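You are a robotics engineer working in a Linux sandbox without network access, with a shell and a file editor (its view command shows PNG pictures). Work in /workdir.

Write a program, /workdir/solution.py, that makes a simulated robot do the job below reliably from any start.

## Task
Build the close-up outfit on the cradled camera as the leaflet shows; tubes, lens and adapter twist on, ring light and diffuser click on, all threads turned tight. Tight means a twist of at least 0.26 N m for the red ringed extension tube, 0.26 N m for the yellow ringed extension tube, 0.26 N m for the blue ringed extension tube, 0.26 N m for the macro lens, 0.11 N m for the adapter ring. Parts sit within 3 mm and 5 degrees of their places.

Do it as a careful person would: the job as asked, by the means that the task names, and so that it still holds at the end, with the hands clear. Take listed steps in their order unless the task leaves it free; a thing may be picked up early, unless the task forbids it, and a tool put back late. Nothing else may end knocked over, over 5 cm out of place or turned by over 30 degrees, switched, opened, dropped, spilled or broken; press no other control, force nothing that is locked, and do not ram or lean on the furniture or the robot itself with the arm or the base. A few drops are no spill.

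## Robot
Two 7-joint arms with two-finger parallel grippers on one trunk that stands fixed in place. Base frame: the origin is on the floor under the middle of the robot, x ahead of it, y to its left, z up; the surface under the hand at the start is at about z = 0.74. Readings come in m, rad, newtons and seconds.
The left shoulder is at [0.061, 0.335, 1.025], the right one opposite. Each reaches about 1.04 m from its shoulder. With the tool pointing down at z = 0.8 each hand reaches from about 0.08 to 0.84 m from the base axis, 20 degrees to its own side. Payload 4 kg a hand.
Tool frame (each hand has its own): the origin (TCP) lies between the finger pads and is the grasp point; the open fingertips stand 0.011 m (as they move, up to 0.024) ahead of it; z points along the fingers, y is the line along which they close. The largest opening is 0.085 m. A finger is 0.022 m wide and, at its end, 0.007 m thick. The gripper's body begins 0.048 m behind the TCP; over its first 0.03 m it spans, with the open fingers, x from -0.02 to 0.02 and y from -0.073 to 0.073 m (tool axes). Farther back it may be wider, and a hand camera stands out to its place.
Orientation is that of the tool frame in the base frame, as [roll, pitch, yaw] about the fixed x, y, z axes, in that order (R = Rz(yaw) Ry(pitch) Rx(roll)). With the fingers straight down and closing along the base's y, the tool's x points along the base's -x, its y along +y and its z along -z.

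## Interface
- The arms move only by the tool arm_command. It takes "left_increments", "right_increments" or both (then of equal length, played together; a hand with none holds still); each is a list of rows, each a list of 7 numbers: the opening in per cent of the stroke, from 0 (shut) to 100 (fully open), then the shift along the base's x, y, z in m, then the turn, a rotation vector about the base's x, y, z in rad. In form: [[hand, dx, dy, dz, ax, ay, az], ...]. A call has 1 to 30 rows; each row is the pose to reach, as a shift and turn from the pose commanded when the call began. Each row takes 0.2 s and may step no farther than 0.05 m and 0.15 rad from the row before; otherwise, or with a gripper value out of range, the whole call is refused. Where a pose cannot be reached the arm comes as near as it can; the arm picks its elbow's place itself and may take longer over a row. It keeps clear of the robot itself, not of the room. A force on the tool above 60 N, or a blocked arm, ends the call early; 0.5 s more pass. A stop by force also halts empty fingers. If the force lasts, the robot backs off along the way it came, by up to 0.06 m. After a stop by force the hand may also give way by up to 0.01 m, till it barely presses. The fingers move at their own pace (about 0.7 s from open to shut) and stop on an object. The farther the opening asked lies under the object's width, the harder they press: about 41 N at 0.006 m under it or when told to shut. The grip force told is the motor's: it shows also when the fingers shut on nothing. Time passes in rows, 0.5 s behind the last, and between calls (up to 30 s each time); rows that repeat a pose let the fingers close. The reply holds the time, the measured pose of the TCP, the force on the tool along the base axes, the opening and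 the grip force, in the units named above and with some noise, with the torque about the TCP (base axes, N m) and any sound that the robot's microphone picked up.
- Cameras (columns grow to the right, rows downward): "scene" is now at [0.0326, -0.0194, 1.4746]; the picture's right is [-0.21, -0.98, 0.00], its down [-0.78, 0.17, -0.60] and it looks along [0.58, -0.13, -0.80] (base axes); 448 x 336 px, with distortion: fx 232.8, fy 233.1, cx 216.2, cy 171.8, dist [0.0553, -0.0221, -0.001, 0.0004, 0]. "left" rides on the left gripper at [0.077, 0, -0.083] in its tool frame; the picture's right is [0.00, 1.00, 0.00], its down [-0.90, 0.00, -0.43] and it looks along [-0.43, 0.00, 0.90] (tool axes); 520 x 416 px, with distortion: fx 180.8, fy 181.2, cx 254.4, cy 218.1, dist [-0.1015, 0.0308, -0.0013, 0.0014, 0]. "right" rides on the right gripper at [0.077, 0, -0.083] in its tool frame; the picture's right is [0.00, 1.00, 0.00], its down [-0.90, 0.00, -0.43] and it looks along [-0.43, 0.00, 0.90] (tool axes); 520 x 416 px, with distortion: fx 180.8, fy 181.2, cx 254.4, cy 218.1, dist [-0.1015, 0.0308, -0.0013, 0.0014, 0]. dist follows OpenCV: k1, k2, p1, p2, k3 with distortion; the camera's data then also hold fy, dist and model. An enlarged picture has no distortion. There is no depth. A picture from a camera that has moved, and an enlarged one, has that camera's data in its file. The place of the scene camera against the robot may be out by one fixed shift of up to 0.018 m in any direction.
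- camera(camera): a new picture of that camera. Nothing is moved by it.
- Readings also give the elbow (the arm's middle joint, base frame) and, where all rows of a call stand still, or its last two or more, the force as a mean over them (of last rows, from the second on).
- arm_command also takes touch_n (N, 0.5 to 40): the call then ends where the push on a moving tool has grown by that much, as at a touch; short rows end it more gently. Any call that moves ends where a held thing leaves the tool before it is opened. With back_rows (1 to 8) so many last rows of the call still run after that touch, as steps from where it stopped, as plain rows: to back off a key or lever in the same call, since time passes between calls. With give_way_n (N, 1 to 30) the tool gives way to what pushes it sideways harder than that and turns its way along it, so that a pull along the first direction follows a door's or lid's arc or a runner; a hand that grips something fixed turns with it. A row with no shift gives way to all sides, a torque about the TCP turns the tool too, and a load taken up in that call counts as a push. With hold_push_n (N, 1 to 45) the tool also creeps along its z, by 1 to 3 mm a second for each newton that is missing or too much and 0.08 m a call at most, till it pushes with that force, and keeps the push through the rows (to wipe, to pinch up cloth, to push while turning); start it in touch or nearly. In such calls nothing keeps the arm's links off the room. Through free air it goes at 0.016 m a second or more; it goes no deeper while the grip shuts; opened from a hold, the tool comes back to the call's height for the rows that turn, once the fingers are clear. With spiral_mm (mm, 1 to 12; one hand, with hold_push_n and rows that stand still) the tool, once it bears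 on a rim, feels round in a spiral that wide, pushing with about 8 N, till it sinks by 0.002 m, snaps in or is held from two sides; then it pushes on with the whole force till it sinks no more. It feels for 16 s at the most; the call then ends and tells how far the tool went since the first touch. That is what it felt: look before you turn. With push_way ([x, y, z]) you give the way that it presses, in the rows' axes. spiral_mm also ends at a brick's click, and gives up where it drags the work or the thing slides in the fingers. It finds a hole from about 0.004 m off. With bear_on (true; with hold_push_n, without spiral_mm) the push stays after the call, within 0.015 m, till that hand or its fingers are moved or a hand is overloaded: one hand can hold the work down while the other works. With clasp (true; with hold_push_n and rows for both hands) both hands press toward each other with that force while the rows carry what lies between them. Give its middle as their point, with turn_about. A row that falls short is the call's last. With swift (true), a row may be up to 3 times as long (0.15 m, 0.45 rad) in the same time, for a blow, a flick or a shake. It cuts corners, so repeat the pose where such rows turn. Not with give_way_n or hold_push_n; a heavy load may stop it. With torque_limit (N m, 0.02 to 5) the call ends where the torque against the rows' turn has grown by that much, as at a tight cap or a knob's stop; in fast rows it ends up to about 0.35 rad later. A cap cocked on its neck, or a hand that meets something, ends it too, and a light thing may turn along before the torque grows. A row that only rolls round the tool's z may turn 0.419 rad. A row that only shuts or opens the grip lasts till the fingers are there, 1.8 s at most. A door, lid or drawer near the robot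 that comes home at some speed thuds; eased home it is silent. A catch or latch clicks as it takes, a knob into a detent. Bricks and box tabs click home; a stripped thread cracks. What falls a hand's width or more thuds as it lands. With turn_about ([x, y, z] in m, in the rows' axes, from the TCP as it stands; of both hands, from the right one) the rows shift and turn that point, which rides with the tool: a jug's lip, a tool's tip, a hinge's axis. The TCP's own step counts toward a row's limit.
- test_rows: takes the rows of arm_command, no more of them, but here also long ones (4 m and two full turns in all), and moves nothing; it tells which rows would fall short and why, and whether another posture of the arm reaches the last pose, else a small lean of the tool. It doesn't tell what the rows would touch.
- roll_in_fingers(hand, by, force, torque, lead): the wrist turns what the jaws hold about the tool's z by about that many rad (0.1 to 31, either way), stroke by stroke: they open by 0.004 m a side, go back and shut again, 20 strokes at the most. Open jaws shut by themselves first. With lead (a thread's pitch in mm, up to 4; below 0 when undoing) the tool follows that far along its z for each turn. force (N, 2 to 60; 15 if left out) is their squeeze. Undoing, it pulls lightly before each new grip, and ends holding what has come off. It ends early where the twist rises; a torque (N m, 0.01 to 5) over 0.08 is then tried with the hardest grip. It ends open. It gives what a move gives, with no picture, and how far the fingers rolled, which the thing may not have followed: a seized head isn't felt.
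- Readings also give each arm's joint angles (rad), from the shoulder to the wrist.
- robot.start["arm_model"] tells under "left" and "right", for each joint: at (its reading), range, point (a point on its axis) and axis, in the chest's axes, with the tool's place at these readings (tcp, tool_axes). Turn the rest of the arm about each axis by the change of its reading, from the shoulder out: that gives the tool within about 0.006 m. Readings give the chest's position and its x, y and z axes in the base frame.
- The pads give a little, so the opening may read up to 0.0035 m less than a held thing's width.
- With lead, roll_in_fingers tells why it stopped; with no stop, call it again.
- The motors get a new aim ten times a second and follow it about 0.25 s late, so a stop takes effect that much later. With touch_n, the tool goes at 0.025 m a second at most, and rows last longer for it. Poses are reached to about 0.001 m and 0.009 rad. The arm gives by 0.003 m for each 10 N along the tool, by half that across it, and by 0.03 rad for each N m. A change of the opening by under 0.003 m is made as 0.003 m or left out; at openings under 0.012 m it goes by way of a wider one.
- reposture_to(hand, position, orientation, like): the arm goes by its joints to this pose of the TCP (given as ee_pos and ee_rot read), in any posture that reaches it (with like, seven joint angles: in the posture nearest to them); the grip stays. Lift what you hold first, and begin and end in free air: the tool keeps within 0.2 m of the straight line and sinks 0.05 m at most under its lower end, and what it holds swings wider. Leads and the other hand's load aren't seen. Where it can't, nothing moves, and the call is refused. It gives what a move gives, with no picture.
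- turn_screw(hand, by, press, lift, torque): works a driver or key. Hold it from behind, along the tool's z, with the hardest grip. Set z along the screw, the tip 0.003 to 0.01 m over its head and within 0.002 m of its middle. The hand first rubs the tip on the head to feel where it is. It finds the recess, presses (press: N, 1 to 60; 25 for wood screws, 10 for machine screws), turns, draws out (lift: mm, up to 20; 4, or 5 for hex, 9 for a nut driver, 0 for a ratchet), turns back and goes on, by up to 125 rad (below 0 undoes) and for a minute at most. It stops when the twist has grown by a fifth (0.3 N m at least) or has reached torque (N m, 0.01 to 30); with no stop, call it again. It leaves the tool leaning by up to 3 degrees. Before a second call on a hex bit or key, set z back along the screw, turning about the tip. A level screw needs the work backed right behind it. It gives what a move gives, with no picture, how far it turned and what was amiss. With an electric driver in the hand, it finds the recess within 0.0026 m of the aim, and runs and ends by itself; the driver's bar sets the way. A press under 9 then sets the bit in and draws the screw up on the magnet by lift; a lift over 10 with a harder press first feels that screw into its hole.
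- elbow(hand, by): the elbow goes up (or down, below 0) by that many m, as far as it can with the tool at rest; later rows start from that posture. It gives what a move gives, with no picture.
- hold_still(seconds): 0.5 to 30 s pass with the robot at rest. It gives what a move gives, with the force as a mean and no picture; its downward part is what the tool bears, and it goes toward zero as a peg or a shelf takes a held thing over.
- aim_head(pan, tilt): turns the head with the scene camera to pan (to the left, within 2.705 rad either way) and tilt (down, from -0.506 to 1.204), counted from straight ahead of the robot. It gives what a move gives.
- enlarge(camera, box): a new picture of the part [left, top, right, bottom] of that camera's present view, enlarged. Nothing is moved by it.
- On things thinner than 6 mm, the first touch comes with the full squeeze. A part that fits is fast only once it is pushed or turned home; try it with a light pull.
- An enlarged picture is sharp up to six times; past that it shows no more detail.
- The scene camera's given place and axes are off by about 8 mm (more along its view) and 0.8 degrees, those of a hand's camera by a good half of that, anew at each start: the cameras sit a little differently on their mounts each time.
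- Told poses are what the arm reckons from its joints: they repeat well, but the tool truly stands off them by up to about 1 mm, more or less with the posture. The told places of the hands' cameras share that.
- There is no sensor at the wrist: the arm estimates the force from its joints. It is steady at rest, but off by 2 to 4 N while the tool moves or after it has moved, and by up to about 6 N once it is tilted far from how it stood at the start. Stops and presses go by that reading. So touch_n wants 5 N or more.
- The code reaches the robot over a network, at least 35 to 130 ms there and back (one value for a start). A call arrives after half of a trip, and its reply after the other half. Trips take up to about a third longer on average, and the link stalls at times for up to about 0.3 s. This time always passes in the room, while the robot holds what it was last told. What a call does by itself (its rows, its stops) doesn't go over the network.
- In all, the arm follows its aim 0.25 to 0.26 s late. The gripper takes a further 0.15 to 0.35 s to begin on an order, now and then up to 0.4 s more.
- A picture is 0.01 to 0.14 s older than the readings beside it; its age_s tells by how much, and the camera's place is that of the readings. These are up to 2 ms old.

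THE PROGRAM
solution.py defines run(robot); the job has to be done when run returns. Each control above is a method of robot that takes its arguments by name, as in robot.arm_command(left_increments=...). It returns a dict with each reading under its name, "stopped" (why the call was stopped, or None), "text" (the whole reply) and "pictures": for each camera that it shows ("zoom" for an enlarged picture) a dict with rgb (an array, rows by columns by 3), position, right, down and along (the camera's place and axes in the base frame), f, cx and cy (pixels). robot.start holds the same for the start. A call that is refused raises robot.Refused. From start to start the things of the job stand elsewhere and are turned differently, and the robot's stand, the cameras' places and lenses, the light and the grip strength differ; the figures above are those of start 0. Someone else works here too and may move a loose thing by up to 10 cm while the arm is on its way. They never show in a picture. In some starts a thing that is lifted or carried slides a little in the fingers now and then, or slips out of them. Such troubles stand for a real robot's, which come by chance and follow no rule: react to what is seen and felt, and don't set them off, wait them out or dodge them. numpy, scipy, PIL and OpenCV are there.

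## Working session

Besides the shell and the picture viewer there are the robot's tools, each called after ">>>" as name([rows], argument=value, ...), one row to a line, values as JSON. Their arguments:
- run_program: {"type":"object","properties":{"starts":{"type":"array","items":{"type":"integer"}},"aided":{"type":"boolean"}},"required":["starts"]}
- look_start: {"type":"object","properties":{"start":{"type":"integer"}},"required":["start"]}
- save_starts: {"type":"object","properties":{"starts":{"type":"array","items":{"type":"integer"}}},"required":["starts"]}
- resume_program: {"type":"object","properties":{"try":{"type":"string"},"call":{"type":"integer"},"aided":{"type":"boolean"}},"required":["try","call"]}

Start 0 reads:
t: 0.0
left_ee_pos: [0.4447, 0.1161, 1.0439]
left_ee_rot: [-3.142, 0.0, 3.141]
left_force: [0.0, 0.0, 0.0]
left_moment: [0.0, 0.0, 0.0]
left_width: 0.0852
left_finger_force: 0.1
left_joint angles: [0.129, 0.377, -0.55, 1.457, 0.197, 1.361, 2.454]
left_elbow: [0.211, 0.3171, 1.4172]
right_ee_pos: [0.4926, -0.2298, 1.0362]
right_ee_rot: [3.141, 0.002, 3.141]
right_force: [0.0, 0.0, 0.0]
right_moment: [0.0, 0.0, 0.0]
right_width: 0.0852
right_finger_force: 0.1
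right_joint angles: [-0.45, 0.569, -1.14, 1.456, 0.517, 1.442, 2.447]
right_elbow: [0.2559, -0.434, 1.3819]
chest position: [0.0001, 0.0001, 1.0249]
chest axes: [[1.0, 0.0004, 0.0], [-0.0004, 1.0, 0.0], [0.0, 0.0, 1.0]]
head pan, tilt: [-0.215, 0.932]
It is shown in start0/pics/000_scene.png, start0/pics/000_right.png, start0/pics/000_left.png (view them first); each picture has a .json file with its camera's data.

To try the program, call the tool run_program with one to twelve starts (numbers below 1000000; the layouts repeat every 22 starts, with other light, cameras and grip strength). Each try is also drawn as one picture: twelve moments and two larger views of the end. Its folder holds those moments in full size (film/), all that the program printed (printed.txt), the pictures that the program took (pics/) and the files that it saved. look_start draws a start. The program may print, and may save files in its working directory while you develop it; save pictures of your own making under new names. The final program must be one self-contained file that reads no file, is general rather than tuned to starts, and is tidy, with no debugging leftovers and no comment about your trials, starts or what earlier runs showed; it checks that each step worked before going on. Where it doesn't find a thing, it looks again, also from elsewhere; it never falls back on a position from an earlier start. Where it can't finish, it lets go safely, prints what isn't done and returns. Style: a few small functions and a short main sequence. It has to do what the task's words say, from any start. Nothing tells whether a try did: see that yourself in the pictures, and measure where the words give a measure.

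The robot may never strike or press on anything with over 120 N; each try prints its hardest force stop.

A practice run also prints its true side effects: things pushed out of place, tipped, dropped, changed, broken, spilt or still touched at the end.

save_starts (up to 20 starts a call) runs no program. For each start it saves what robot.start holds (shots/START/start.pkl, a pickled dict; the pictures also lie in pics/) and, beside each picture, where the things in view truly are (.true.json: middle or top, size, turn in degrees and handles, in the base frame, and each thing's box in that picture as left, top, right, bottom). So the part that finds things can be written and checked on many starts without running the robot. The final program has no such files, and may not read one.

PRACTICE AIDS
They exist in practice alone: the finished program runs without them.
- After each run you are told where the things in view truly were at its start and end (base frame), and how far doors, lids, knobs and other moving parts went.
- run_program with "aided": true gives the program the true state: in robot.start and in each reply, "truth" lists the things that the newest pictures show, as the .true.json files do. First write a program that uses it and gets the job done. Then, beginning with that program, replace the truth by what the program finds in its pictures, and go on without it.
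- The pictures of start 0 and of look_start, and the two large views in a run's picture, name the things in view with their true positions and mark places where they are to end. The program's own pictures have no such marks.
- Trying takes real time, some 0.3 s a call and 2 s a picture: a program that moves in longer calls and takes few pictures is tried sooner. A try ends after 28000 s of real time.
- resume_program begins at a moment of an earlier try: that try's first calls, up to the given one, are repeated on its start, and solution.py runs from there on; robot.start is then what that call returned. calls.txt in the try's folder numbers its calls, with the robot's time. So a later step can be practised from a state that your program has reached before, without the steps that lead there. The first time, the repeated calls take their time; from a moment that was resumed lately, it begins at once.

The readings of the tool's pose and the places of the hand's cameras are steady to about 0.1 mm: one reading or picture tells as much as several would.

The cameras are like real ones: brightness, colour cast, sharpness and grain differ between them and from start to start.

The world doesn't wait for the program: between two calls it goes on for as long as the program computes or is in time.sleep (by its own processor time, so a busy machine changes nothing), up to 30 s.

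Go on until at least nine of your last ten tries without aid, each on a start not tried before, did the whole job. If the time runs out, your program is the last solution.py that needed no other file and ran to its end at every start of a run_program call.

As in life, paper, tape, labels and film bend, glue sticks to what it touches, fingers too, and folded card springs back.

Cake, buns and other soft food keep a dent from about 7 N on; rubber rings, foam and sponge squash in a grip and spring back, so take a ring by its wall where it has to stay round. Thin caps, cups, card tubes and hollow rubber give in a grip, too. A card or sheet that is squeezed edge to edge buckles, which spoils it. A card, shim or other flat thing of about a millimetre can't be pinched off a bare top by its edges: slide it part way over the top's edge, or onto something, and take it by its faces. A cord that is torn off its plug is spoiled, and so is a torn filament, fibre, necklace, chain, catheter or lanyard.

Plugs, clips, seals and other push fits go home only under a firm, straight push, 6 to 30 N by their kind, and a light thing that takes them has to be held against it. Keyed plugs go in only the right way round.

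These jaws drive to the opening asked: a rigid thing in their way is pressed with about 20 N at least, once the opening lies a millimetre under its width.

```bash
cd /workdir; ls -laR . | head -50; cat start0/pics/*.json; nproc; free -g; python3 -V
```

```text
.:
total 16
drwxr-xr-x  4 agent agent 4096 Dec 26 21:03 .
drwxr-xr-x 22 root  root  4096 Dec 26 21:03 ..
drwxr-xr-x  2 agent agent 4096 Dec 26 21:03 pics
drwxr-xr-x  3 agent agent 4096 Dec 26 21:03 start0

./pics:
total 8
drwxr-xr-x 2 agent agent 4096 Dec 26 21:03 .
drwxr-xr-x 4 agent agent 4096 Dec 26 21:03 ..

./start0:
total 12
drwxr-xr-x 3 agent agent 4096 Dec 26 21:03 .
drwxr-xr-x 4 agent agent 4096 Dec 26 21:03 ..
drwxr-xr-x 2 agent agent 4096 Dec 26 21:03 pics

./start0/pics:
total 880
drwxr-xr-x 2 agent agent   4096 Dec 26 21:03 .
drwxr-xr-x 3 agent agent   4096 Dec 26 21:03 ..
-rw-r--r-- 1 agent agent    268 Jan  1  1970 000_left.json
-rw-r--r-- 1 agent agent 306605 Jan  1  1970 000_left.png
-rw-r--r-- 1 agent agent    272 Jan  1  1970 000_right.json
-rw-r--r-- 1 agent agent 321268 Jan  1  1970 000_right.png
-rw-r--r-- 1 agent agent    277 Jan  1  1970 000_scene.json
-rw-r--r-- 1 agent agent 246499 Jan  1  1970 000_scene.png
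{"position": [0.3684, 0.1174, 1.1256], "right": [-0.0, 1.0, 0.0001], "down": [0.9033, 0.0, 0.4292], "along": [0.4292, 0.0002, -0.9033], "f": 180.8, "cx": 254.4, "cy": 218.1, "fy": 181.2, "dist": [-0.1015, 0.0308, -0.0013, 0.0014, 0], "model": "radial", "age_s": 0.049}{"position": [0.4153, -0.2301, 1.1182], "right": [-0.0003, 1.0, 0.0007], "down": [0.9027, 0.0, 0.4303], "along": [0.4303, 0.0008, -0.9027], "f": 180.8, "cx": 254.4, "cy": 218.1, "fy": 181.2, "dist": [-0.1015, 0.0308, -0.0013, 0.0014, 0], "model": "radial", "age_s": 0.052}{"position": [0.0326, -0.0194, 1.4746], "right": [-0.2133, -0.977, 0.0], "down": [-0.7841, 0.1712, -0.5966], "along": [0.5829, -0.1273, -0.8025], "f": 232.8, "cx": 216.2, "cy": 171.8, "fy": 233.1, "dist": [0.0553, -0.0221, -0.001, 0.0004, 0], "model": "radial", "age_s": 0.033}2
               total        used        free      shared  buff/cache   available
Mem:               3           0           3           0           0           3
Swap:              0           0           0
Python 3.13.15
```

View /workdir/start0/pics/000_scene.png

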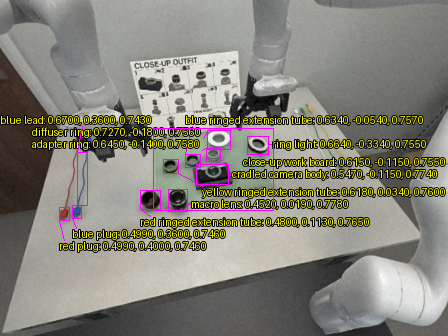

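View /workdir/start0/pics/000_right.png

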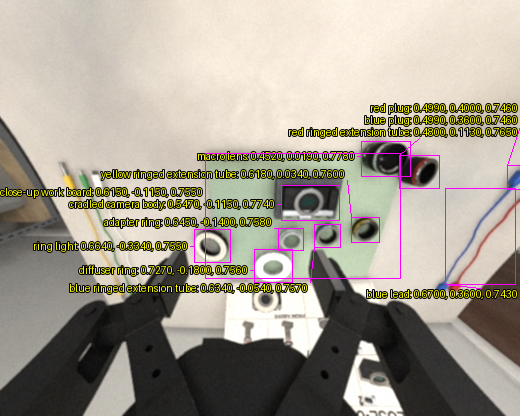

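View /workdir/start0/pics/000_left.png

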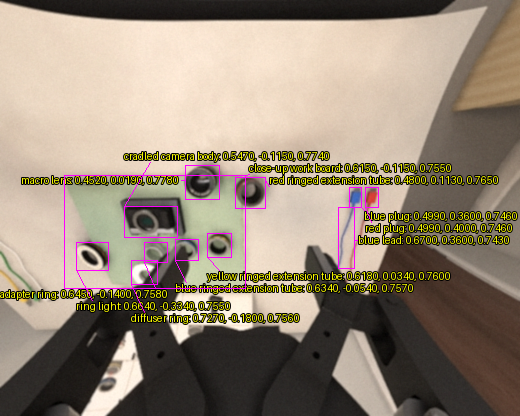

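>>> save_starts(starts=[0,1,2,3,4,5,6,7,8,9,10,11,12,13,14,15,16,17,18,19])

```text
shots/0: start.pkl, pics/000_scene.true.json, pics/000_right.true.json, pics/000_left.true.json
shots/1: start.pkl, pics/000_scene.true.json, pics/000_right.true.json, pics/000_left.true.json
shots/2: start.pkl, pics/000_scene.true.json, pics/000_right.true.json, pics/000_left.true.json
shots/3: start.pkl, pics/000_scene.true.json, pics/000_right.true.json, pics/000_left.true.json
shots/4: start.pkl, pics/000_scene.true.json, pics/000_right.true.json, pics/000_left.true.json
shots/5: start.pkl, pics/000_scene.true.json, pics/000_right.true.json, pics/000_left.true.json
shots/6: start.pkl, pics/000_scene.true.json, pics/000_right.true.json, pics/000_left.true.json
shots/7: start.pkl, pics/000_scene.true.json, pics/000_right.true.json, pics/000_left.true.json
shots/8: start.pkl, pics/000_scene.true.json, pics/000_right.true.json, pics/000_left.true.json
shots/9: start.pkl, pics/000_scene.true.json, pics/000_right.true.json, pics/000_left.true.json
shots/10: start.pkl, pics/000_scene.true.json, pics/000_right.true.json, pics/000_left.true.json
shots/11: start.pkl, pics/000_scene.true.json, pics/000_right.true.json, pics/000_left.true.json
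shots/12: start.pkl, pics/000_scene.true.json, pics/000_right.true.json, pics/000_left.true.json
shots/13: start.pkl, pics/000_scene.true.json, pics/000_right.true.json, pics/000_left.true.json
shots/14: start.pkl, pics/000_scene.true.json, pics/000_right.true.json, pics/000_left.true.json
shots/15: start.pkl, pics/000_scene.true.json, pics/000_right.true.json, pics/000_left.true.json
shots/16: start.pkl, pics/000_scene.true.json, pics/000_right.true.json, pics/000_left.true.json
shots/17: start.pkl, pics/000_scene.true.json, pics/000_right.true.json, pics/000_left.true.json
shots/18: start.pkl, pics/000_scene.true.json, pics/000_right.true.json, pics/000_left.true.json
shots/19: start.pkl, pics/000_scene.true.json, pics/000_right.true.json, pics/000_left.true.json
```

>>> look_start(start=1)

```text
t: 0.0
left_ee_pos: [0.4281, 0.1672, 1.0717]
left_ee_rot: [3.14, -0.001, 3.14]
left_force: [0.0, 0.0, 0.0]
left_moment: [0.0, 0.0, 0.0]
left_width: 0.0851
left_finger_force: 0.0
left_joint angles: [-0.082, 0.29, -0.672, 1.501, 0.182, 1.417, 2.546]
left_elbow: [0.175, 0.3462, 1.4292]
right_ee_pos: [0.496, -0.2227, 1.0204]
right_ee_rot: [3.141, 0.002, 3.141]
right_force: [0.0, 0.0, 0.0]
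right_moment: [0.0, 0.0, 0.0]
right_width: 0.0851
right_finger_force: 0.0
right_joint angles: [-0.347, 0.517, -0.941, 1.48, 0.421, 1.358, 2.522]
right_elbow: [0.248, -0.4071, 1.393]
chest position: [-0.0, 0.0, 1.0246]
chest axes: [[1.0, 0.0004, 0.0], [-0.0004, 1.0, 0.0], [0.0, 0.0, 1.0]]
head pan, tilt: [0.014, 0.859]
pictures: runs/002_start1/pics/000_scene.png, runs/002_start1/pics/000_right.png, runs/002_start1/pics/000_left.png
```

```bash
cd /workdir; ls -R shots/0 runs; cat shots/0/pics/000_scene.true.json; python3 -c "
import pickle
s=pickle.load(open('shots/0/start.pkl','rb'))
for k,v in s.items():
    if k=='pictures':
        for c,p in v.items(): print(c,{a:(b if a!='rgb' else b.shape) for a,b in p.items()})
    else: print(k,repr(v))
"
```

```text
runs:
002_start1

runs/002_start1:
pics

runs/002_start1/pics:
000_left.json
000_left.png
000_right.json
000_right.png
000_scene.json
000_scene.png

shots/0:
pics
start.pkl

shots/0/pics:
000_left.json
000_left.png
000_left.true.json
000_right.json
000_right.png
000_right.true.json
000_scene.json
000_scene.png
000_scene.true.json
{"time_s": 0.0, "things": [{"name": "red ringed extension tube", "centre": [0.48, 0.113, 0.765], "size": [0.057, 0.054, 0.041], "yaw": 39.0, "tilt": 14, "foot_top_z": [0.735, 0.794], "box": [140, 190, 160, 209]}, {"name": "yellow ringed extension tube", "centre": [0.618, 0.034, 0.76], "size": [0.057, 0.054, 0.025], "yaw": -62.0, "tilt": 0, "foot_top_z": [0.748, 0.773], "box": [163, 159, 178, 173]}, {"name": "blue ringed extension tube", "centre": [0.634, -0.054, 0.757], "size": [0.057, 0.054, 0.018], "yaw": -79.0, "tilt": 0, "foot_top_z": [0.748, 0.766], "box": [185, 154, 200, 167]}, {"name": "macro lens", "centre": [0.452, 0.019, 0.778], "size": [0.057, 0.057, 0.06], "yaw": -100.0, "tilt":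 0, "foot_top_z": [0.748, 0.808], "box": [168, 189, 187, 211]}, {"name": "adapter ring", "centre": [0.645, -0.14, 0.758], "size": [0.058, 0.055, 0.02], "yaw": -90.0, "tilt": 0, "foot_top_z": [0.748, 0.768], "box": [206, 148, 220, 161]}, {"name": "ring light", "centre": [0.664, -0.334, 0.755], "size": [0.086, 0.086, 0.017], "yaw": 107.0, "tilt": 9, "foot_top_z": [0.738, 0.772], "box": [247, 136, 268, 154]}, {"name": "diffuser ring", "centre": [0.727, -0.18, 0.756], "size": [0.094, 0.094, 0.017], "yaw": -90.0, "tilt": 0, "foot_top_z": [0.748, 0.765], "box": [207, 130, 230, 149]}, {"name": "cradled camera body", "centre": [0.547, -0.115, 0.774], "size": [0.108, 0.074, 0.044], "yaw": -90.0, "tilt": 0, "foot_top_z": [0.752, 0.796], "box": [196, 164, 228, 184]}, {"name": "close-up work board", "centre": [0.615, -0.115, 0.755], "size": [0.42, 0.33, 0.03], "yaw": -90.0, "tilt": 0, "foot_top_z": [0.74, 0.77], "box": [153, 128, 273, 210]}, {"name": "blue plug", "centre": [0.499, 0.36, 0.746], "size": [0.021, 0.012, 0.047], "yaw": -90.0, "tilt": 90, "foot_top_z": [0.74, 0.752], "box": [72, 205, 81, 218]}, {"name": "red plug", "centre": [0.499, 0.4, 0.746], "size": [0.021, 0.012, 0.047], "yaw": -90.0, "tilt": 90, "foot_top_z": [0.74, 0.752], "box": [59, 207, 69, 220]}, {"name": "blue lead", "centre": [0.67, 0.36, 0.743], "corners": [[0.521, 0.36, 0.746], [0.521, 0.36, 0.746], [0.819, 0.36, 0.746], [0.819, 0.36, 0.746]], "top_z": 0.746, "box": [77, 152, 87, 205]}]}stopped None
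text 't: 0.0\nleft_ee_pos: [0.4447, 0.1161, 1.0439]\nleft_ee_rot: [-3.142, 0.0, 3.141]\nleft_force: [0.0, 0.0, 0.0]\nleft_moment: [0.0, 0.0, 0.0]\nleft_width: 0.0852\nleft_finger_force: 0.1\nleft_joint angles: [0.129, 0.377, -0.55, 1.457, 0.197, 1.361, 2.454]\nleft_elbow: [0.211, 0.3171, 1.4172]\nright_ee_pos: [0.4926, -0.2298, 1.0362]\nright_ee_rot: [3.141, 0.002, 3.141]\nright_force: [0.0, 0.0, 0.0]\nright_moment: [0.0, 0.0, 0.0]\nright_width: 0.0852\nright_finger_force: 0.1\nright_joint angles: [-0.45, 0.569, -1.14, 1.456, 0.517, 1.442, 2.447]\nright_elbow: [0.2559, -0.434, 1.3819]\nchest position: [0.0001, 0.0001, 1.0249]\nchest axes: [[1.0, 0.0004, 0.0], [-0.0004, 1.0, 0.0], [0.0, 0.0, 1.0]]\nhead pan, tilt: [-0.215, 0.932]'
t 0.0
left_ee_pos [0.4447, 0.1161, 1.0439]
left_ee_rot [-3.142, 0.0, 3.141]
left_force [0.0, 0.0, 0.0]
left_moment [0.0, 0.0, 0.0]
left_width 0.0852
left_finger_force 0.1
left_joint angles [0.129, 0.377, -0.55, 1.457, 0.197, 1.361, 2.454]
left_elbow [0.211, 0.3171, 1.4172]
right_ee_pos [0.4926, -0.2298, 1.0362]
right_ee_rot [3.141, 0.002, 3.141]
right_force [0.0, 0.0, 0.0]
right_moment [0.0, 0.0, 0.0]
right_width 0.0852
right_finger_force 0.1
right_joint angles [-0.45, 0.569, -1.14, 1.456, 0.517, 1.442, 2.447]
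right_elbow [0.2559, -0.434, 1.3819]
chest position [0.0001, 0.0001, 1.0249]
chest axes [[1.0, 0.0004, 0.0], [-0.0004, 1.0, 0.0], [0.0, 0.0, 1.0]]
head pan, tilt [-0.215, 0.932]
scene {'position': array([ 0.0326, -0.0194,  1.4746]), 'right': array([-0.2133, -0.977 ,  0.    ]), 'down': array([-0.7841,  0.1712, -0.5966]), 'along': array([ 0.5829, -0.1273, -0.8025]), 'f': 232.8, 'cx': 216.2, 'cy': 171.8, 'fy': 233.1, 'dist': array([ 0.0553, -0.0221, -0.001 ,  0.0004,  0.    ]), 'model': 'radial', 'age_s': 0.033, 'rgb': (336, 448, 3)}
right {'position': array([ 0.4153, -0.2301,  1.1182]), 'right': array([-3.e-04,  1.e+00,  7.e-04]), 'down': array([0.9027, 0.    , 0.4303]), 'along': array([ 4.303e-01,  8.000e-04, -9.027e-01]), 'f': 180.8, 'cx': 254.4, 'cy': 218.1, 'fy': 181.2, 'dist': array([-0.1015,  0.0308, -0.0013,  0.0014,  0.    ]), 'model': 'radial', 'age_s': 0.052, 'rgb': (416, 520, 3)}
left {'position': array([0.3684, 0.1174, 1.1256]), 'right': array([-0.e+00,  1.e+00,  1.e-04]), 'down': array([0.9033, 0.    , 0.4292]), 'along': array([ 4.292e-01,  2.000e-04, -9.033e-01]), 'f': 180.8, 'cx': 254.4, 'cy': 218.1, 'fy': 181.2, 'dist': array([-0.1015,  0.0308, -0.0013,  0.0014,  0.    ]), 'model': 'radial', 'age_s': 0.049, 'rgb': (416, 520, 3)}
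arm_model {'left': {'at': [0.12915, 0.37664, -0.5496, 1.45787, 0.19757, 1.36205, 2.45358], 'range': [[-3.05433, 3.05433], [-2.19911, 2.19911], [-3.05433, 3.05433], [0.03491, 2.53073], [-3.05433, 3.05433], [-2.04204, 2.04204], [-3.05433, 3.05433]], 'point': [[0.06, 0.33, -0.1284], [0.0607, 0.3353, 0.0], [0.1382, 0.3317, 0.1956], [0.2112, 0.3167, 0.3925], [0.3649, 0.1822, 0.3506], [0.4448, 0.1162, 0.3287], [0.4448, 0.116, 0.1613]], 'axis': [[0.0, 0.0, -1.0], [0.1288, 0.9917, 0.0], [0.3647, -0.0474, 0.9299], [0.5915, 0.7831, -0.1921], [0.7556, -0.6215, -0.2067], [0.6352, 0.7723, 0.0], [0.0003, -0.0003, -1.0]], 'slides': [False, False, False, False, False, False, False], 'tcp': [0.4448, 0.116, 0.0192], 'tool_axes': [[-1.0, 0.0003, -0.0003], [0.0003, 1.0, -0.0003], [0.0003, -0.0003, -1.0]]}, 'right': {'at': [-0.4496, 0.56845, -1.1404, 1.4563, 0.51662, 1.44199, 2.44748], 'range': [[-3.05433, 3.05433], [-2.19911, 2.19911], [-3.05433, 3.05433], [0.03491, 2.53073], [-3.05433, 3.05433], [-2.04204, 2.04204], [-3.05433, 3.05433]], 'point': [[0.06, -0.33, -0.1284], [0.0577, -0.3348, 0.0], [0.1569, -0.3898, 0.1773], [0.2557, -0.4345, 0.3577], [0.4113, -0.2977, 0.3344], [0.492, -0.2304, 0.3209], [0.4922, -0.2302, 0.1535]], 'axis': [[0.0, 0.0, 1.0], [0.4346, 0.9006, 0.0], [-0.4849, 0.234, -0.8427], [-0.5084, 0.7086, 0.4893], [-0.7624, -0.6346, 0.1268], [-0.6398, 0.7685, -0.0008], [-0.0018, -0.0004, 1.0]], 'slides': [False, False, False, False, False, False, False], 'tcp': [0.4924, -0.2301, 0.0114], 'tool_axes': [[-1.0, -0.0001, -0.0018], [-0.0001, 1.0, 0.0004], [0.0018, 0.0004, -1.0]]}}
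```

View /workdir/runs/002_start1/pics/000_scene.png

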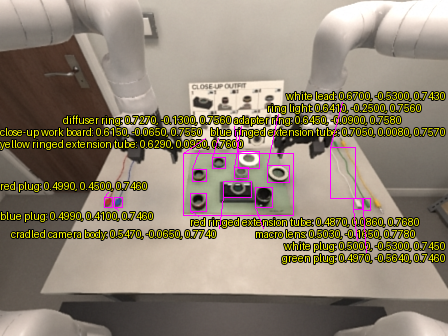

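>>> save_starts(starts=[20,21,22,23])

```text
shots/20: start.pkl, pics/000_scene.true.json, pics/000_right.true.json, pics/000_left.true.json
shots/21: start.pkl, pics/000_scene.true.json, pics/000_right.true.json, pics/000_left.true.json
shots/22: start.pkl, pics/000_scene.true.json, pics/000_right.true.json, pics/000_left.true.json
shots/23: start.pkl, pics/000_scene.true.json, pics/000_right.true.json, pics/000_left.true.json
```

```bash
cd /workdir; cat > tab.py <<'E'
import json,glob,pickle
for s in range(24):
    T={}
    for f in glob.glob(f'shots/{s}/pics/*.true.json'):
        for t in json.load(open(f))['things']: T[t['name']]=t
    st=pickle.load(open(f'shots/{s}/start.pkl','rb'))
    print('---',s,st['left_ee_pos'],st['right_ee_pos'], [ (c,p['rgb'].shape[:2],p['f']) for c,p in st['pictures'].items()])
    for n in sorted(T):
        t=T[n]
        if 'lead' in n or 'plug' in n: continue
        print('  ',n[:14].ljust(14),t['centre'],t.get('size'),t.get('yaw'),t.get('tilt'))
E
python3 tab.py
```

```text
--- 0 [0.4447, 0.1161, 1.0439] [0.4926, -0.2298, 1.0362] [('scene', (336, 448), 232.8), ('right', (416, 520), 180.8), ('left', (416, 520), 180.8)]
   adapter ring   [0.645, -0.14, 0.758] [0.058, 0.055, 0.02] -90.0 0
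   blue ringed ex [0.634, -0.054, 0.757] [0.057, 0.054, 0.018] -79.0 0
   close-up work  [0.615, -0.115, 0.755] [0.42, 0.33, 0.03] -90.0 0
   cradled camera [0.547, -0.115, 0.774] [0.108, 0.074, 0.044] -90.0 0
   diffuser ring  [0.727, -0.18, 0.756] [0.094, 0.094, 0.017] -90.0 0
   macro lens     [0.452, 0.019, 0.778] [0.057, 0.057, 0.06] -100.0 0
   red ringed ext [0.48, 0.113, 0.765] [0.057, 0.054, 0.041] 39.0 14
   ring light     [0.664, -0.334, 0.755] [0.086, 0.086, 0.017] 107.0 9
   yellow ringed  [0.618, 0.034, 0.76] [0.057, 0.054, 0.025] -62.0 0
--- 1 [0.4281, 0.1672, 1.0717] [0.496, -0.2227, 1.0204] [('scene', (336, 448), 208.6), ('right', (416, 520), 180.8), ('left', (416, 520), 180.8)]
   adapter ring   [0.645, -0.09, 0.758] [0.058, 0.055, 0.02] -90.0 0
   blue ringed ex [0.705, 0.008, 0.757] [0.057, 0.054, 0.018] -153.0 0
   close-up work  [0.615, -0.065, 0.755] [0.42, 0.33, 0.03] -90.0 0
   cradled camera [0.547, -0.065, 0.774] [0.108, 0.074, 0.044] -90.0 0
   diffuser ring  [0.727, -0.13, 0.756] [0.094, 0.094, 0.017] -90.0 0
   macro lens     [0.503, -0.165, 0.778] [0.057, 0.057, 0.06] 86.0 0
   red ringed ext [0.487, 0.086, 0.768] [0.057, 0.054, 0.041] -69.0 0
   ring light     [0.641, -0.25, 0.756] [0.086, 0.086, 0.017] -23.0 0
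   yellow ringed  [0.629, 0.095, 0.76] [0.057, 0.054, 0.025] 28.0 0
--- 2 [0.4801, 0.2547, 1.0031] [0.4261, -0.1736, 1.0814] [('scene', (336, 448), 228.4), ('right', (416, 520), 180.8), ('left', (416, 520), 180.8)]
   adapter ring   [0.758, 0.059, 0.758] [0.058, 0.055, 0.02] 83.0 0
   blue ringed ex [0.602, 0.189, 0.757] [0.057, 0.054, 0.018] -177.0 0
   close-up work  [0.615, -0.015, 0.755] [0.42, 0.33, 0.03] -90.0 0
   cradled camera [0.547, -0.015, 0.774] [0.108, 0.074, 0.044] -90.0 0
   diffuser ring  [0.727, -0.08, 0.756] [0.094, 0.094, 0.017] -90.0 0
   macro lens     [0.514, -0.274, 0.77] [0.057, 0.057, 0.06] -52.0 0
   red ringed ext [0.508, 0.153, 0.768] [0.057, 0.054, 0.041] -32.0 0
   ring light     [0.695, -0.213, 0.756] [0.086, 0.086, 0.017] -117.0 0
   yellow ringed  [0.663, 0.116, 0.76] [0.057, 0.054, 0.025] -4.0 0
--- 3 [0.444, 0.1192, 1.0933] [0.4488, -0.3073, 1.0926] [('scene', (336, 448), 187.5), ('right', (416, 520), 180.8), ('left', (416, 520), 180.8)]
   adapter ring   [0.634, -0.113, 0.758] [0.058, 0.055, 0.02] -25.0 0
   blue ringed ex [0.756, 0.021, 0.757] [0.057, 0.054, 0.018] 169.0 0
   close-up work  [0.615, -0.165, 0.755] [0.42, 0.33, 0.03] -90.0 0
   cradled camera [0.547, -0.165, 0.774] [0.108, 0.074, 0.044] -90.0 0
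   diffuser ring  [0.727, -0.23, 0.756] [0.094, 0.094, 0.017] -90.0 0
   macro lens     [0.551, -0.432, 0.77] [0.057, 0.057, 0.06] 171.0 0
   red ringed ext [0.575, 0.019, 0.768] [0.057, 0.054, 0.041] 151.0 0
   ring light     [0.669, -0.385, 0.755] [0.086, 0.086, 0.017] 36.0 9
   yellow ringed  [0.75, -0.072, 0.76] [0.057, 0.054, 0.025] 44.0 0
--- 4 [0.5113, 0.1842, 1.007] [0.5073, -0.1953, 1.0352] [('scene', (336, 448), 201.7), ('right', (416, 520), 180.8), ('left', (416, 520), 180.8)]
   adapter ring   [0.645, -0.09, 0.758] [0.058, 0.055, 0.02] -90.0 0
   blue ringed ex [0.701, 0.001, 0.757] [0.057, 0.054, 0.018] 156.0 0
   close-up work  [0.615, -0.065, 0.755] [0.42, 0.33, 0.03] -90.0 0
   cradled camera [0.547, -0.065, 0.774] [0.108, 0.074, 0.044] -90.0 0
   diffuser ring  [0.727, -0.13, 0.756] [0.094, 0.094, 0.017] -90.0 0
   macro lens     [0.54, -0.263, 0.778] [0.057, 0.057, 0.06] -17.0 0
   red ringed ext [0.454, 0.143, 0.766] [0.057, 0.054, 0.041] -133.0 19
   ring light     [0.64, -0.217, 0.756] [0.086, 0.086, 0.017] -90.0 0
   yellow ringed  [0.758, -0.234, 0.76] [0.057, 0.054, 0.025] 2.0 0
--- 5 [0.5341, 0.0983, 1.0175] [0.4862, -0.3965, 1.0368] [('scene', (336, 448), 193.9), ('right', (416, 520), 180.8), ('left', (416, 520), 180.8)]
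   adapter ring   [0.695, -0.19, 0.758] [0.058, 0.055, 0.02] -90.0 0
   blue ringed ex [0.789, -0.359, 0.757] [0.057, 0.054, 0.018] -116.0 0
   close-up work  [0.665, -0.165, 0.755] [0.42, 0.33, 0.03] -90.0 0
   cradled camera [0.597, -0.165, 0.774] [0.108, 0.074, 0.044] -90.0 0
   diffuser ring  [0.777, -0.23, 0.756] [0.094, 0.094, 0.017] -90.0 0
   macro lens     [0.527, -0.353, 0.778] [0.057, 0.057, 0.06] -101.0 0
   red ringed ext [0.551, -0.003, 0.768] [0.057, 0.054, 0.041] 35.0 0
   ring light     [0.685, -0.364, 0.756] [0.086, 0.086, 0.017] 79.0 0
   yellow ringed  [0.806, -0.11, 0.76] [0.057, 0.054, 0.025] -102.0 0
--- 6 [0.5004, 0.2116, 1.0221] [0.4279, -0.168, 1.0903] [('scene', (336, 448), 227.5), ('right', (416, 520), 180.8), ('left', (416, 520), 180.8)]
   adapter ring   [0.645, 0.01, 0.758] [0.058, 0.055, 0.02] -90.0 0
   blue ringed ex [0.712, 0.096, 0.757] [0.057, 0.054, 0.018] -98.0 0
   close-up work  [0.615, 0.035, 0.755] [0.42, 0.33, 0.03] -90.0 0
   cradled camera [0.547, 0.035, 0.774] [0.108, 0.074, 0.044] -90.0 0
   diffuser ring  [0.727, -0.03, 0.756] [0.094, 0.094, 0.017] -90.0 0
   macro lens     [0.576, -0.168, 0.778] [0.057, 0.057, 0.06] -178.0 0
   red ringed ext [0.46, -0.071, 0.768] [0.057, 0.054, 0.041] -102.0 0
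   ring light     [0.691, -0.17, 0.756] [0.086, 0.086, 0.017] -95.0 0
   yellow ringed  [0.66, 0.194, 0.76] [0.057, 0.054, 0.025] -177.0 0
--- 7 [0.4949, 0.2241, 1.0491] [0.3948, -0.2365, 1.1065] [('scene', (336, 448), 178.9), ('right', (416, 520), 180.8), ('left', (416, 520), 180.8)]
   adapter ring   [0.645, -0.09, 0.758] [0.058, 0.055, 0.02] -90.0 0
   blue ringed ex [0.63, 0.009, 0.757] [0.057, 0.054, 0.018] -11.0 0
   close-up work  [0.615, -0.065, 0.755] [0.42, 0.33, 0.03] -90.0 0
   cradled camera [0.547, -0.065, 0.774] [0.108, 0.074, 0.044] -90.0 0
   diffuser ring  [0.727, -0.13, 0.756] [0.094, 0.094, 0.017] -90.0 0
   macro lens     [0.496, -0.327, 0.77] [0.057, 0.057, 0.06] -71.0 0
   red ringed ext [0.505, 0.118, 0.768] [0.057, 0.054, 0.041] 87.0 0
   ring light     [0.683, -0.274, 0.756] [0.086, 0.086, 0.017] 114.0 0
   yellow ringed  [0.623, 0.151, 0.759] [0.057, 0.054, 0.025] -68.0 23
--- 8 [0.4897, 0.236, 1.0402] [0.428, -0.1681, 1.0689] [('scene', (336, 448), 199.8), ('right', (416, 520), 180.8), ('left', (416, 520), 180.8)]
   adapter ring   [0.695, -0.04, 0.758] [0.058, 0.055, 0.02] -90.0 0
   blue ringed ex [0.715, 0.05, 0.757] [0.057, 0.054, 0.018] -90.0 0
   close-up work  [0.665, -0.015, 0.755] [0.42, 0.33, 0.03] -90.0 0
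   cradled camera [0.597, -0.015, 0.774] [0.108, 0.074, 0.044] -90.0 0
   diffuser ring  [0.777, -0.08, 0.756] [0.094, 0.094, 0.017] -90.0 0
   macro lens     [0.582, -0.123, 0.778] [0.057, 0.057, 0.06] -27.0 0
   red ringed ext [0.598, 0.193, 0.768] [0.057, 0.054, 0.041] -48.0 0
   ring light     [0.74, -0.221, 0.756] [0.086, 0.086, 0.017] -91.0 0
   yellow ringed  [0.776, 0.167, 0.76] [0.057, 0.054, 0.025] -92.0 0
--- 9 [0.4449, 0.1148, 1.0798] [0.4959, -0.2228, 1.0584] [('scene', (336, 448), 178.7), ('right', (416, 520), 180.8), ('left', (416, 520), 180.8)]
   adapter ring   [0.681, -0.174, 0.758] [0.058, 0.055, 0.02] 102.0 0
   blue ringed ex [0.706, -0.061, 0.757] [0.057, 0.054, 0.018] -163.0 0
   close-up work  [0.665, -0.115, 0.755] [0.42, 0.33, 0.03] -90.0 0
   cradled camera [0.597, -0.115, 0.774] [0.108, 0.074, 0.044] -90.0 0
   diffuser ring  [0.777, -0.18, 0.756] [0.094, 0.094, 0.017] -90.0 0
   macro lens     [0.6, -0.291, 0.778] [0.057, 0.057, 0.06] -76.0 0
   red ringed ext [0.54, 0.151, 0.76] [0.057, 0.054, 0.041] 30.0 0
   ring light     [0.69, -0.267, 0.756] [0.086, 0.086, 0.017] -90.0 0
   yellow ringed  [0.701, 0.021, 0.76] [0.057, 0.054, 0.025] -169.0 0
--- 10 [0.4973, 0.2181, 1.0257] [0.5047, -0.2013, 1.034] [('scene', (336, 448), 230.9), ('right', (416, 520), 180.8), ('left', (416, 520), 180.8)]
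   adapter ring   [0.645, 0.01, 0.758] [0.058, 0.055, 0.02] -90.0 0
   blue ringed ex [0.666, 0.116, 0.757] [0.057, 0.054, 0.018] -93.0 0
   close-up work  [0.615, 0.035, 0.755] [0.42, 0.33, 0.03] -90.0 0
   cradled camera [0.547, 0.035, 0.774] [0.108, 0.074, 0.044] -90.0 0
   diffuser ring  [0.727, -0.03, 0.756] [0.094, 0.094, 0.017] -90.0 0
   macro lens     [0.489, 0.206, 0.778] [0.057, 0.057, 0.06] 101.0 0
   red ringed ext [0.579, 0.19, 0.768] [0.057, 0.054, 0.041] -98.0 0
   ring light     [0.691, -0.165, 0.756] [0.086, 0.086, 0.017] -85.0 0
   yellow ringed  [0.709, 0.239, 0.76] [0.057, 0.054, 0.025] 50.0 0
--- 11 [0.4207, 0.1864, 1.1089] [0.4256, -0.1744, 1.0904] [('scene', (336, 448), 222.1), ('right', (416, 520), 180.8), ('left', (416, 520), 180.8)]
   adapter ring   [0.645, -0.09, 0.758] [0.058, 0.055, 0.02] -90.0 0
   blue ringed ex [0.678, 0.01, 0.757] [0.057, 0.054, 0.018] 85.0 0
   close-up work  [0.615, -0.065, 0.755] [0.42, 0.33, 0.03] -90.0 0
   cradled camera [0.547, -0.065, 0.774] [0.108, 0.074, 0.044] -90.0 0
   diffuser ring  [0.727, -0.13, 0.756] [0.094, 0.094, 0.017] -90.0 0
   macro lens     [0.437, -0.212, 0.775] [0.057, 0.057, 0.06] 59.0 25
   red ringed ext [0.61, 0.177, 0.76] [0.057, 0.054, 0.041] -77.0 0
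   ring light     [0.665, -0.26, 0.756] [0.086, 0.086, 0.017] 122.0 0
   yellow ringed  [0.625, 0.09, 0.76] [0.057, 0.054, 0.025] -3.0 0
--- 12 [0.4411, 0.1319, 1.0845] [0.4577, -0.2935, 1.0616] [('scene', (336, 448), 190.4), ('right', (416, 520), 180.8), ('left', (416, 520), 180.8)]
   adapter ring   [0.645, -0.14, 0.758] [0.058, 0.055, 0.02] -90.0 0
   blue ringed ex [0.729, -0.067, 0.757] [0.057, 0.054, 0.018] -48.0 0
   close-up work  [0.615, -0.115, 0.755] [0.42, 0.33, 0.03] -90.0 0
   cradled camera [0.547, -0.115, 0.774] [0.108, 0.074, 0.044] -90.0 0
   diffuser ring  [0.727, -0.18, 0.756] [0.094, 0.094, 0.017] -90.0 0
   macro lens     [0.556, -0.305, 0.778] [0.057, 0.057, 0.06] 121.0 0
   red ringed ext [0.501, 0.086, 0.768] [0.057, 0.054, 0.041] -127.0 0
   ring light     [0.692, -0.298, 0.756] [0.086, 0.086, 0.017] 30.0 0
   yellow ringed  [0.64, 0.073, 0.76] [0.057, 0.054, 0.025] 159.0 0
--- 13 [0.3949, 0.235, 1.1079] [0.4321, -0.1563, 1.06] [('scene', (336, 448), 178.8), ('right', (416, 520), 180.8), ('left', (416, 520), 180.8)]
   adapter ring   [0.696, 0.022, 0.758] [0.058, 0.055, 0.02] -76.0 0
   blue ringed ex [0.737, 0.109, 0.757] [0.057, 0.054, 0.018] -160.0 0
   close-up work  [0.665, -0.015, 0.755] [0.42, 0.33, 0.03] -90.0 0
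   cradled camera [0.597, -0.015, 0.774] [0.108, 0.074, 0.044] -90.0 0
   diffuser ring  [0.755, -0.084, 0.756] [0.094, 0.094, 0.017] 10.0 0
   macro lens     [0.508, -0.155, 0.778] [0.057, 0.057, 0.06] -62.0 0
   red ringed ext [0.629, 0.127, 0.768] [0.057, 0.054, 0.041] -110.0 0
   ring light     [0.686, -0.232, 0.755] [0.086, 0.086, 0.017] 95.0 9
   yellow ringed  [0.721, 0.207, 0.758] [0.057, 0.054, 0.025] 81.0 16
--- 14 [0.4846, 0.2455, 1.0691] [0.4264, -0.172, 1.0619] [('scene', (336, 448), 201.2), ('right', (416, 520), 180.8), ('left', (416, 520), 180.8)]
   adapter ring   [0.645, -0.04, 0.758] [0.058, 0.055, 0.02] -90.0 0
   blue ringed ex [0.696, 0.07, 0.757] [0.057, 0.054, 0.018] -22.0 0
   close-up work  [0.615, -0.015, 0.755] [0.42, 0.33, 0.03] -90.0 0
   cradled camera [0.547, -0.015, 0.774] [0.108, 0.074, 0.044] -90.0 0
   diffuser ring  [0.727, -0.08, 0.756] [0.094, 0.094, 0.017] -90.0 0
   macro lens     [0.492, -0.202, 0.778] [0.057, 0.057, 0.06] 19.0 0
   red ringed ext [0.52, 0.156, 0.768] [0.057, 0.054, 0.041] -56.0 0
   ring light     [0.723, -0.227, 0.756] [0.086, 0.086, 0.017] -151.0 11
   yellow ringed  [0.66, 0.19, 0.76] [0.057, 0.054, 0.025] 90.0 0
--- 15 [0.5113, 0.1842, 1.0281] [0.4151, -0.1988, 1.0932] [('scene', (336, 448), 213.6), ('right', (416, 520), 180.8), ('left', (416, 520), 180.8)]
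   adapter ring   [0.736, -0.02, 0.758] [0.058, 0.055, 0.02] 94.0 0
   blue ringed ex [0.743, 0.154, 0.755] [0.057, 0.054, 0.018] 120.0 18
   close-up work  [0.615, -0.065, 0.755] [0.42, 0.33, 0.03] -90.0 0
   cradled camera [0.547, -0.065, 0.774] [0.108, 0.074, 0.044] -90.0 0
   diffuser ring  [0.727, -0.13, 0.756] [0.094, 0.094, 0.017] -90.0 0
   macro lens     [0.476, -0.262, 0.778] [0.057, 0.057, 0.06] 23.0 0
   red ringed ext [0.504, 0.081, 0.768] [0.057, 0.054, 0.041] -114.0 0
   ring light     [0.664, -0.27, 0.756] [0.086, 0.086, 0.017] -148.0 0
   yellow ringed  [0.735, 0.062, 0.76] [0.057, 0.054, 0.025] -5.0 0
--- 16 [0.5026, 0.2067, 1.028] [0.507, -0.1957, 1.0223] [('scene', (336, 448), 179.0), ('right', (416, 520), 180.8), ('left', (416, 520), 180.8)]
   adapter ring   [0.645, -0.04, 0.758] [0.058, 0.055, 0.02] -90.0 0
   blue ringed ex [0.623, 0.153, 0.757] [0.057, 0.054, 0.018] 67.0 0
   close-up work  [0.615, -0.015, 0.755] [0.42, 0.33, 0.03] -90.0 0
   cradled camera [0.547, -0.015, 0.774] [0.108, 0.074, 0.044] -90.0 0
   diffuser ring  [0.727, -0.08, 0.756] [0.094, 0.094, 0.017] -90.0 0
   macro lens     [0.516, -0.131, 0.778] [0.057, 0.057, 0.06] -1.0 0
   red ringed ext [0.528, 0.172, 0.768] [0.057, 0.054, 0.041] -171.0 0
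   ring light     [0.64, -0.167, 0.756] [0.086, 0.086, 0.017] -90.0 0
   yellow ringed  [0.747, 0.043, 0.76] [0.057, 0.054, 0.025] 82.0 0
--- 17 [0.4149, 0.198, 1.0946] [0.4884, -0.2388, 1.0378] [('scene', (336, 448), 176.2), ('right', (416, 520), 180.8), ('left', (416, 520), 180.8)]
   adapter ring   [0.645, -0.04, 0.758] [0.058, 0.055, 0.02] -90.0 0
   blue ringed ex [0.714, 0.127, 0.757] [0.057, 0.054, 0.018] 146.0 0
   close-up work  [0.615, -0.015, 0.755] [0.42, 0.33, 0.03] -90.0 0
   cradled camera [0.547, -0.015, 0.774] [0.108, 0.074, 0.044] -90.0 0
   diffuser ring  [0.727, -0.08, 0.756] [0.094, 0.094, 0.017] -90.0 0
   macro lens     [0.489, -0.243, 0.774] [0.057, 0.057, 0.06] -32.0 16
   red ringed ext [0.571, 0.114, 0.768] [0.057, 0.054, 0.041] -173.0 0
   ring light     [0.672, -0.192, 0.756] [0.086, 0.086, 0.017] -12.0 0
   yellow ringed  [0.759, 0.02, 0.76] [0.057, 0.054, 0.025] -7.0 0
--- 18 [0.5239, 0.1462, 1.0227] [0.4251, -0.1739, 1.0964] [('scene', (336, 448), 214.0), ('right', (416, 520), 180.8), ('left', (416, 520), 180.8)]
   adapter ring   [0.651, -0.023, 0.758] [0.058, 0.055, 0.02] -56.0 0
   blue ringed ex [0.736, -0.001, 0.757] [0.057, 0.054, 0.018] -93.0 0
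   close-up work  [0.615, -0.065, 0.755] [0.42, 0.33, 0.03] -90.0 0
   cradled camera [0.547, -0.065, 0.774] [0.108, 0.074, 0.044] -90.0 0
   diffuser ring  [0.727, -0.13, 0.756] [0.094, 0.094, 0.017] -90.0 0
   macro lens     [0.479, -0.308, 0.77] [0.057, 0.057, 0.06] 34.0 0
   red ringed ext [0.469, 0.113, 0.768] [0.057, 0.054, 0.041] 1.0 0
   ring light     [0.646, -0.281, 0.755] [0.086, 0.086, 0.017] 140.0 10
   yellow ringed  [0.626, 0.126, 0.76] [0.057, 0.054, 0.025] -179.0 0
--- 19 [0.4333, 0.1539, 1.1025] [0.4086, -0.2097, 1.1105] [('scene', (336, 448), 211.7), ('right', (416, 520), 180.8), ('left', (416, 520), 180.8)]
   adapter ring   [0.645, -0.09, 0.758] [0.058, 0.055, 0.02] -90.0 0
   blue ringed ex [0.759, 0.12, 0.757] [0.057, 0.054, 0.018] -84.0 0
   close-up work  [0.615, -0.065, 0.755] [0.42, 0.33, 0.03] -90.0 0
   cradled camera [0.547, -0.065, 0.774] [0.108, 0.074, 0.044] -90.0 0
   diffuser ring  [0.727, -0.13, 0.756] [0.094, 0.094, 0.017] -90.0 0
   macro lens     [0.499, -0.223, 0.778] [0.057, 0.057, 0.06] 5.0 0
   red ringed ext [0.478, 0.154, 0.767] [0.057, 0.054, 0.041] -170.0 22
   ring light     [0.648, -0.248, 0.756] [0.086, 0.086, 0.017] 73.0 0
   yellow ringed  [0.739, 0.013, 0.76] [0.057, 0.054, 0.025] -49.0 0
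--- 20 [0.4165, 0.1954, 1.1105] [0.441, -0.1318, 1.0604] [('scene', (336, 448), 183.2), ('right', (416, 520), 180.8), ('left', (416, 520), 180.8)]
   adapter ring   [0.708, 0.029, 0.758] [0.058, 0.055, 0.02] -26.0 0
   blue ringed ex [0.757, 0.114, 0.757] [0.057, 0.054, 0.018] -168.0 0
   close-up work  [0.615, -0.015, 0.755] [0.42, 0.33, 0.03] -90.0 0
   cradled camera [0.547, -0.015, 0.774] [0.108, 0.074, 0.044] -90.0 0
   diffuser ring  [0.727, -0.08, 0.756] [0.094, 0.094, 0.017] -90.0 0
   macro lens     [0.456, -0.137, 0.778] [0.057, 0.057, 0.06] 86.0 0
   red ringed ext [0.551, 0.211, 0.765] [0.057, 0.054, 0.041] -5.0 15
   ring light     [0.657, -0.224, 0.756] [0.086, 0.086, 0.017] 1.0 0
   yellow ringed  [0.65, 0.161, 0.76] [0.057, 0.054, 0.025] -33.0 0
--- 21 [0.5318, 0.109, 1.0227] [0.4211, -0.3442, 1.1033] [('scene', (336, 448), 193.8), ('right', (416, 520), 180.8), ('left', (416, 520), 180.8)]
   adapter ring   [0.645, -0.14, 0.758] [0.058, 0.055, 0.02] -90.0 0
   blue ringed ex [0.731, -0.297, 0.757] [0.057, 0.054, 0.018] -66.0 0
   close-up work  [0.615, -0.115, 0.755] [0.42, 0.33, 0.03] -90.0 0
   cradled camera [0.547, -0.115, 0.774] [0.108, 0.074, 0.044] -90.0 0
   diffuser ring  [0.727, -0.18, 0.756] [0.094, 0.094, 0.017] -90.0 0
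   macro lens     [0.463, 0.039, 0.778] [0.057, 0.057, 0.06] -178.0 0
   red ringed ext [0.541, 0.078, 0.768] [0.057, 0.054, 0.041] 0.0 0
   ring light     [0.628, -0.315, 0.756] [0.086, 0.086, 0.017] 166.0 0
   yellow ringed  [0.638, 0.061, 0.76] [0.057, 0.054, 0.025] 94.0 0
--- 22 [0.5207, 0.1553, 1.003] [0.4823, -0.25, 1.0014] [('scene', (336, 448), 213.8), ('right', (416, 520), 180.8), ('left', (416, 520), 180.8)]
   adapter ring   [0.645, -0.14, 0.758] [0.058, 0.055, 0.02] -90.0 0
   blue ringed ex [0.634, -0.054, 0.757] [0.057, 0.054, 0.018] -79.0 0
   close-up work  [0.615, -0.115, 0.755] [0.42, 0.33, 0.03] -90.0 0
   cradled camera [0.547, -0.115, 0.774] [0.108, 0.074, 0.044] -90.0 0
   diffuser ring  [0.727, -0.18, 0.756] [0.094, 0.094, 0.017] -90.0 0
   macro lens     [0.452, 0.019, 0.778] [0.057, 0.057, 0.06] -100.0 0
   red ringed ext [0.48, 0.113, 0.765] [0.057, 0.054, 0.041] 39.0 14
   ring light     [0.664, -0.334, 0.755] [0.086, 0.086, 0.017] 107.0 9
   yellow ringed  [0.618, 0.034, 0.76] [0.057, 0.054, 0.025] -62.0 0
--- 23 [0.5159, 0.1725, 1.0299] [0.5065, -0.1971, 1.0121] [('scene', (336, 448), 194.3), ('right', (416, 520), 180.8), ('left', (416, 520), 180.8)]
   adapter ring   [0.645, -0.09, 0.758] [0.058, 0.055, 0.02] -90.0 0
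   blue ringed ex [0.705, 0.008, 0.757] [0.057, 0.054, 0.018] -153.0 0
   close-up work  [0.615, -0.065, 0.755] [0.42, 0.33, 0.03] -90.0 0
   cradled camera [0.547, -0.065, 0.774] [0.108, 0.074, 0.044] -90.0 0
   diffuser ring  [0.727, -0.13, 0.756] [0.094, 0.094, 0.017] -90.0 0
   macro lens     [0.503, -0.165, 0.778] [0.057, 0.057, 0.06] 86.0 0
   red ringed ext [0.487, 0.086, 0.768] [0.057, 0.054, 0.041] -69.0 0
   ring light     [0.641, -0.25, 0.756] [0.086, 0.086, 0.017] -23.0 0
   yellow ringed  [0.629, 0.095, 0.76] [0.057, 0.054, 0.025] 28.0 0
```

```bash
cd /workdir; cat > solution.py <<'E'
import numpy as np
from scipy.spatial.transform import Rotation as Rot
def pose(r,h): return np.array(r[h+'_ee_pos']), Rot.from_euler('xyz',r[h+'_ee_rot'])
def move(robot,st,h,p,R,op=100):
    p0,R0=pose(st,h)
    d=np.array(p)-p0; w=(R*R0.inv()).as_rotvec()
    n=int(max(1,np.ceil(np.linalg.norm(d)/0.04),np.ceil(np.linalg.norm(w)/0.14)))
    rows=[[op,*(d*k/n),*(w*k/n)] for k in range(1,n+1)]
    r=robot.arm_command(**{h+'_increments':rows})
    print(r['text'], list(r['pictures']))
    return r
def run(robot):
    st=robot.start
    robot.enlarge(camera='scene',box=[120,45,260,150])
    robot.enlarge(camera='scene',box=[130,55,205,111])
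    robot.enlarge(camera='scene',box=[180,45,255,101])
    robot.enlarge(camera='scene',box=[130,90,205,146])
    robot.enlarge(camera='scene',box=[180,85,255,141])
    robot.enlarge(camera='scene',box=[135,120,275,225])
    robot.enlarge(camera='right',box=[180,130,450,300])
    D=Rot.from_euler('xyz',[np.pi,0,np.pi])
    st=move(robot,st,'right',[0.55,-0.115,0.88],D)
    robot.camera(camera='right')
    robot.enlarge(camera='right',box=[190,160,330,272])
    st=move(robot,st,'right',[0.65,-0.115,0.88],D)
    robot.camera(camera='right')
    robot.enlarge(camera='right',box=[190,160,330,272])
    st=move(robot,st,'right',[0.65,-0.115,0.95],Rot.from_rotvec([0,-0.6,0])*D)
    robot.camera(camera='right')
E
```

```text
(no output)
```

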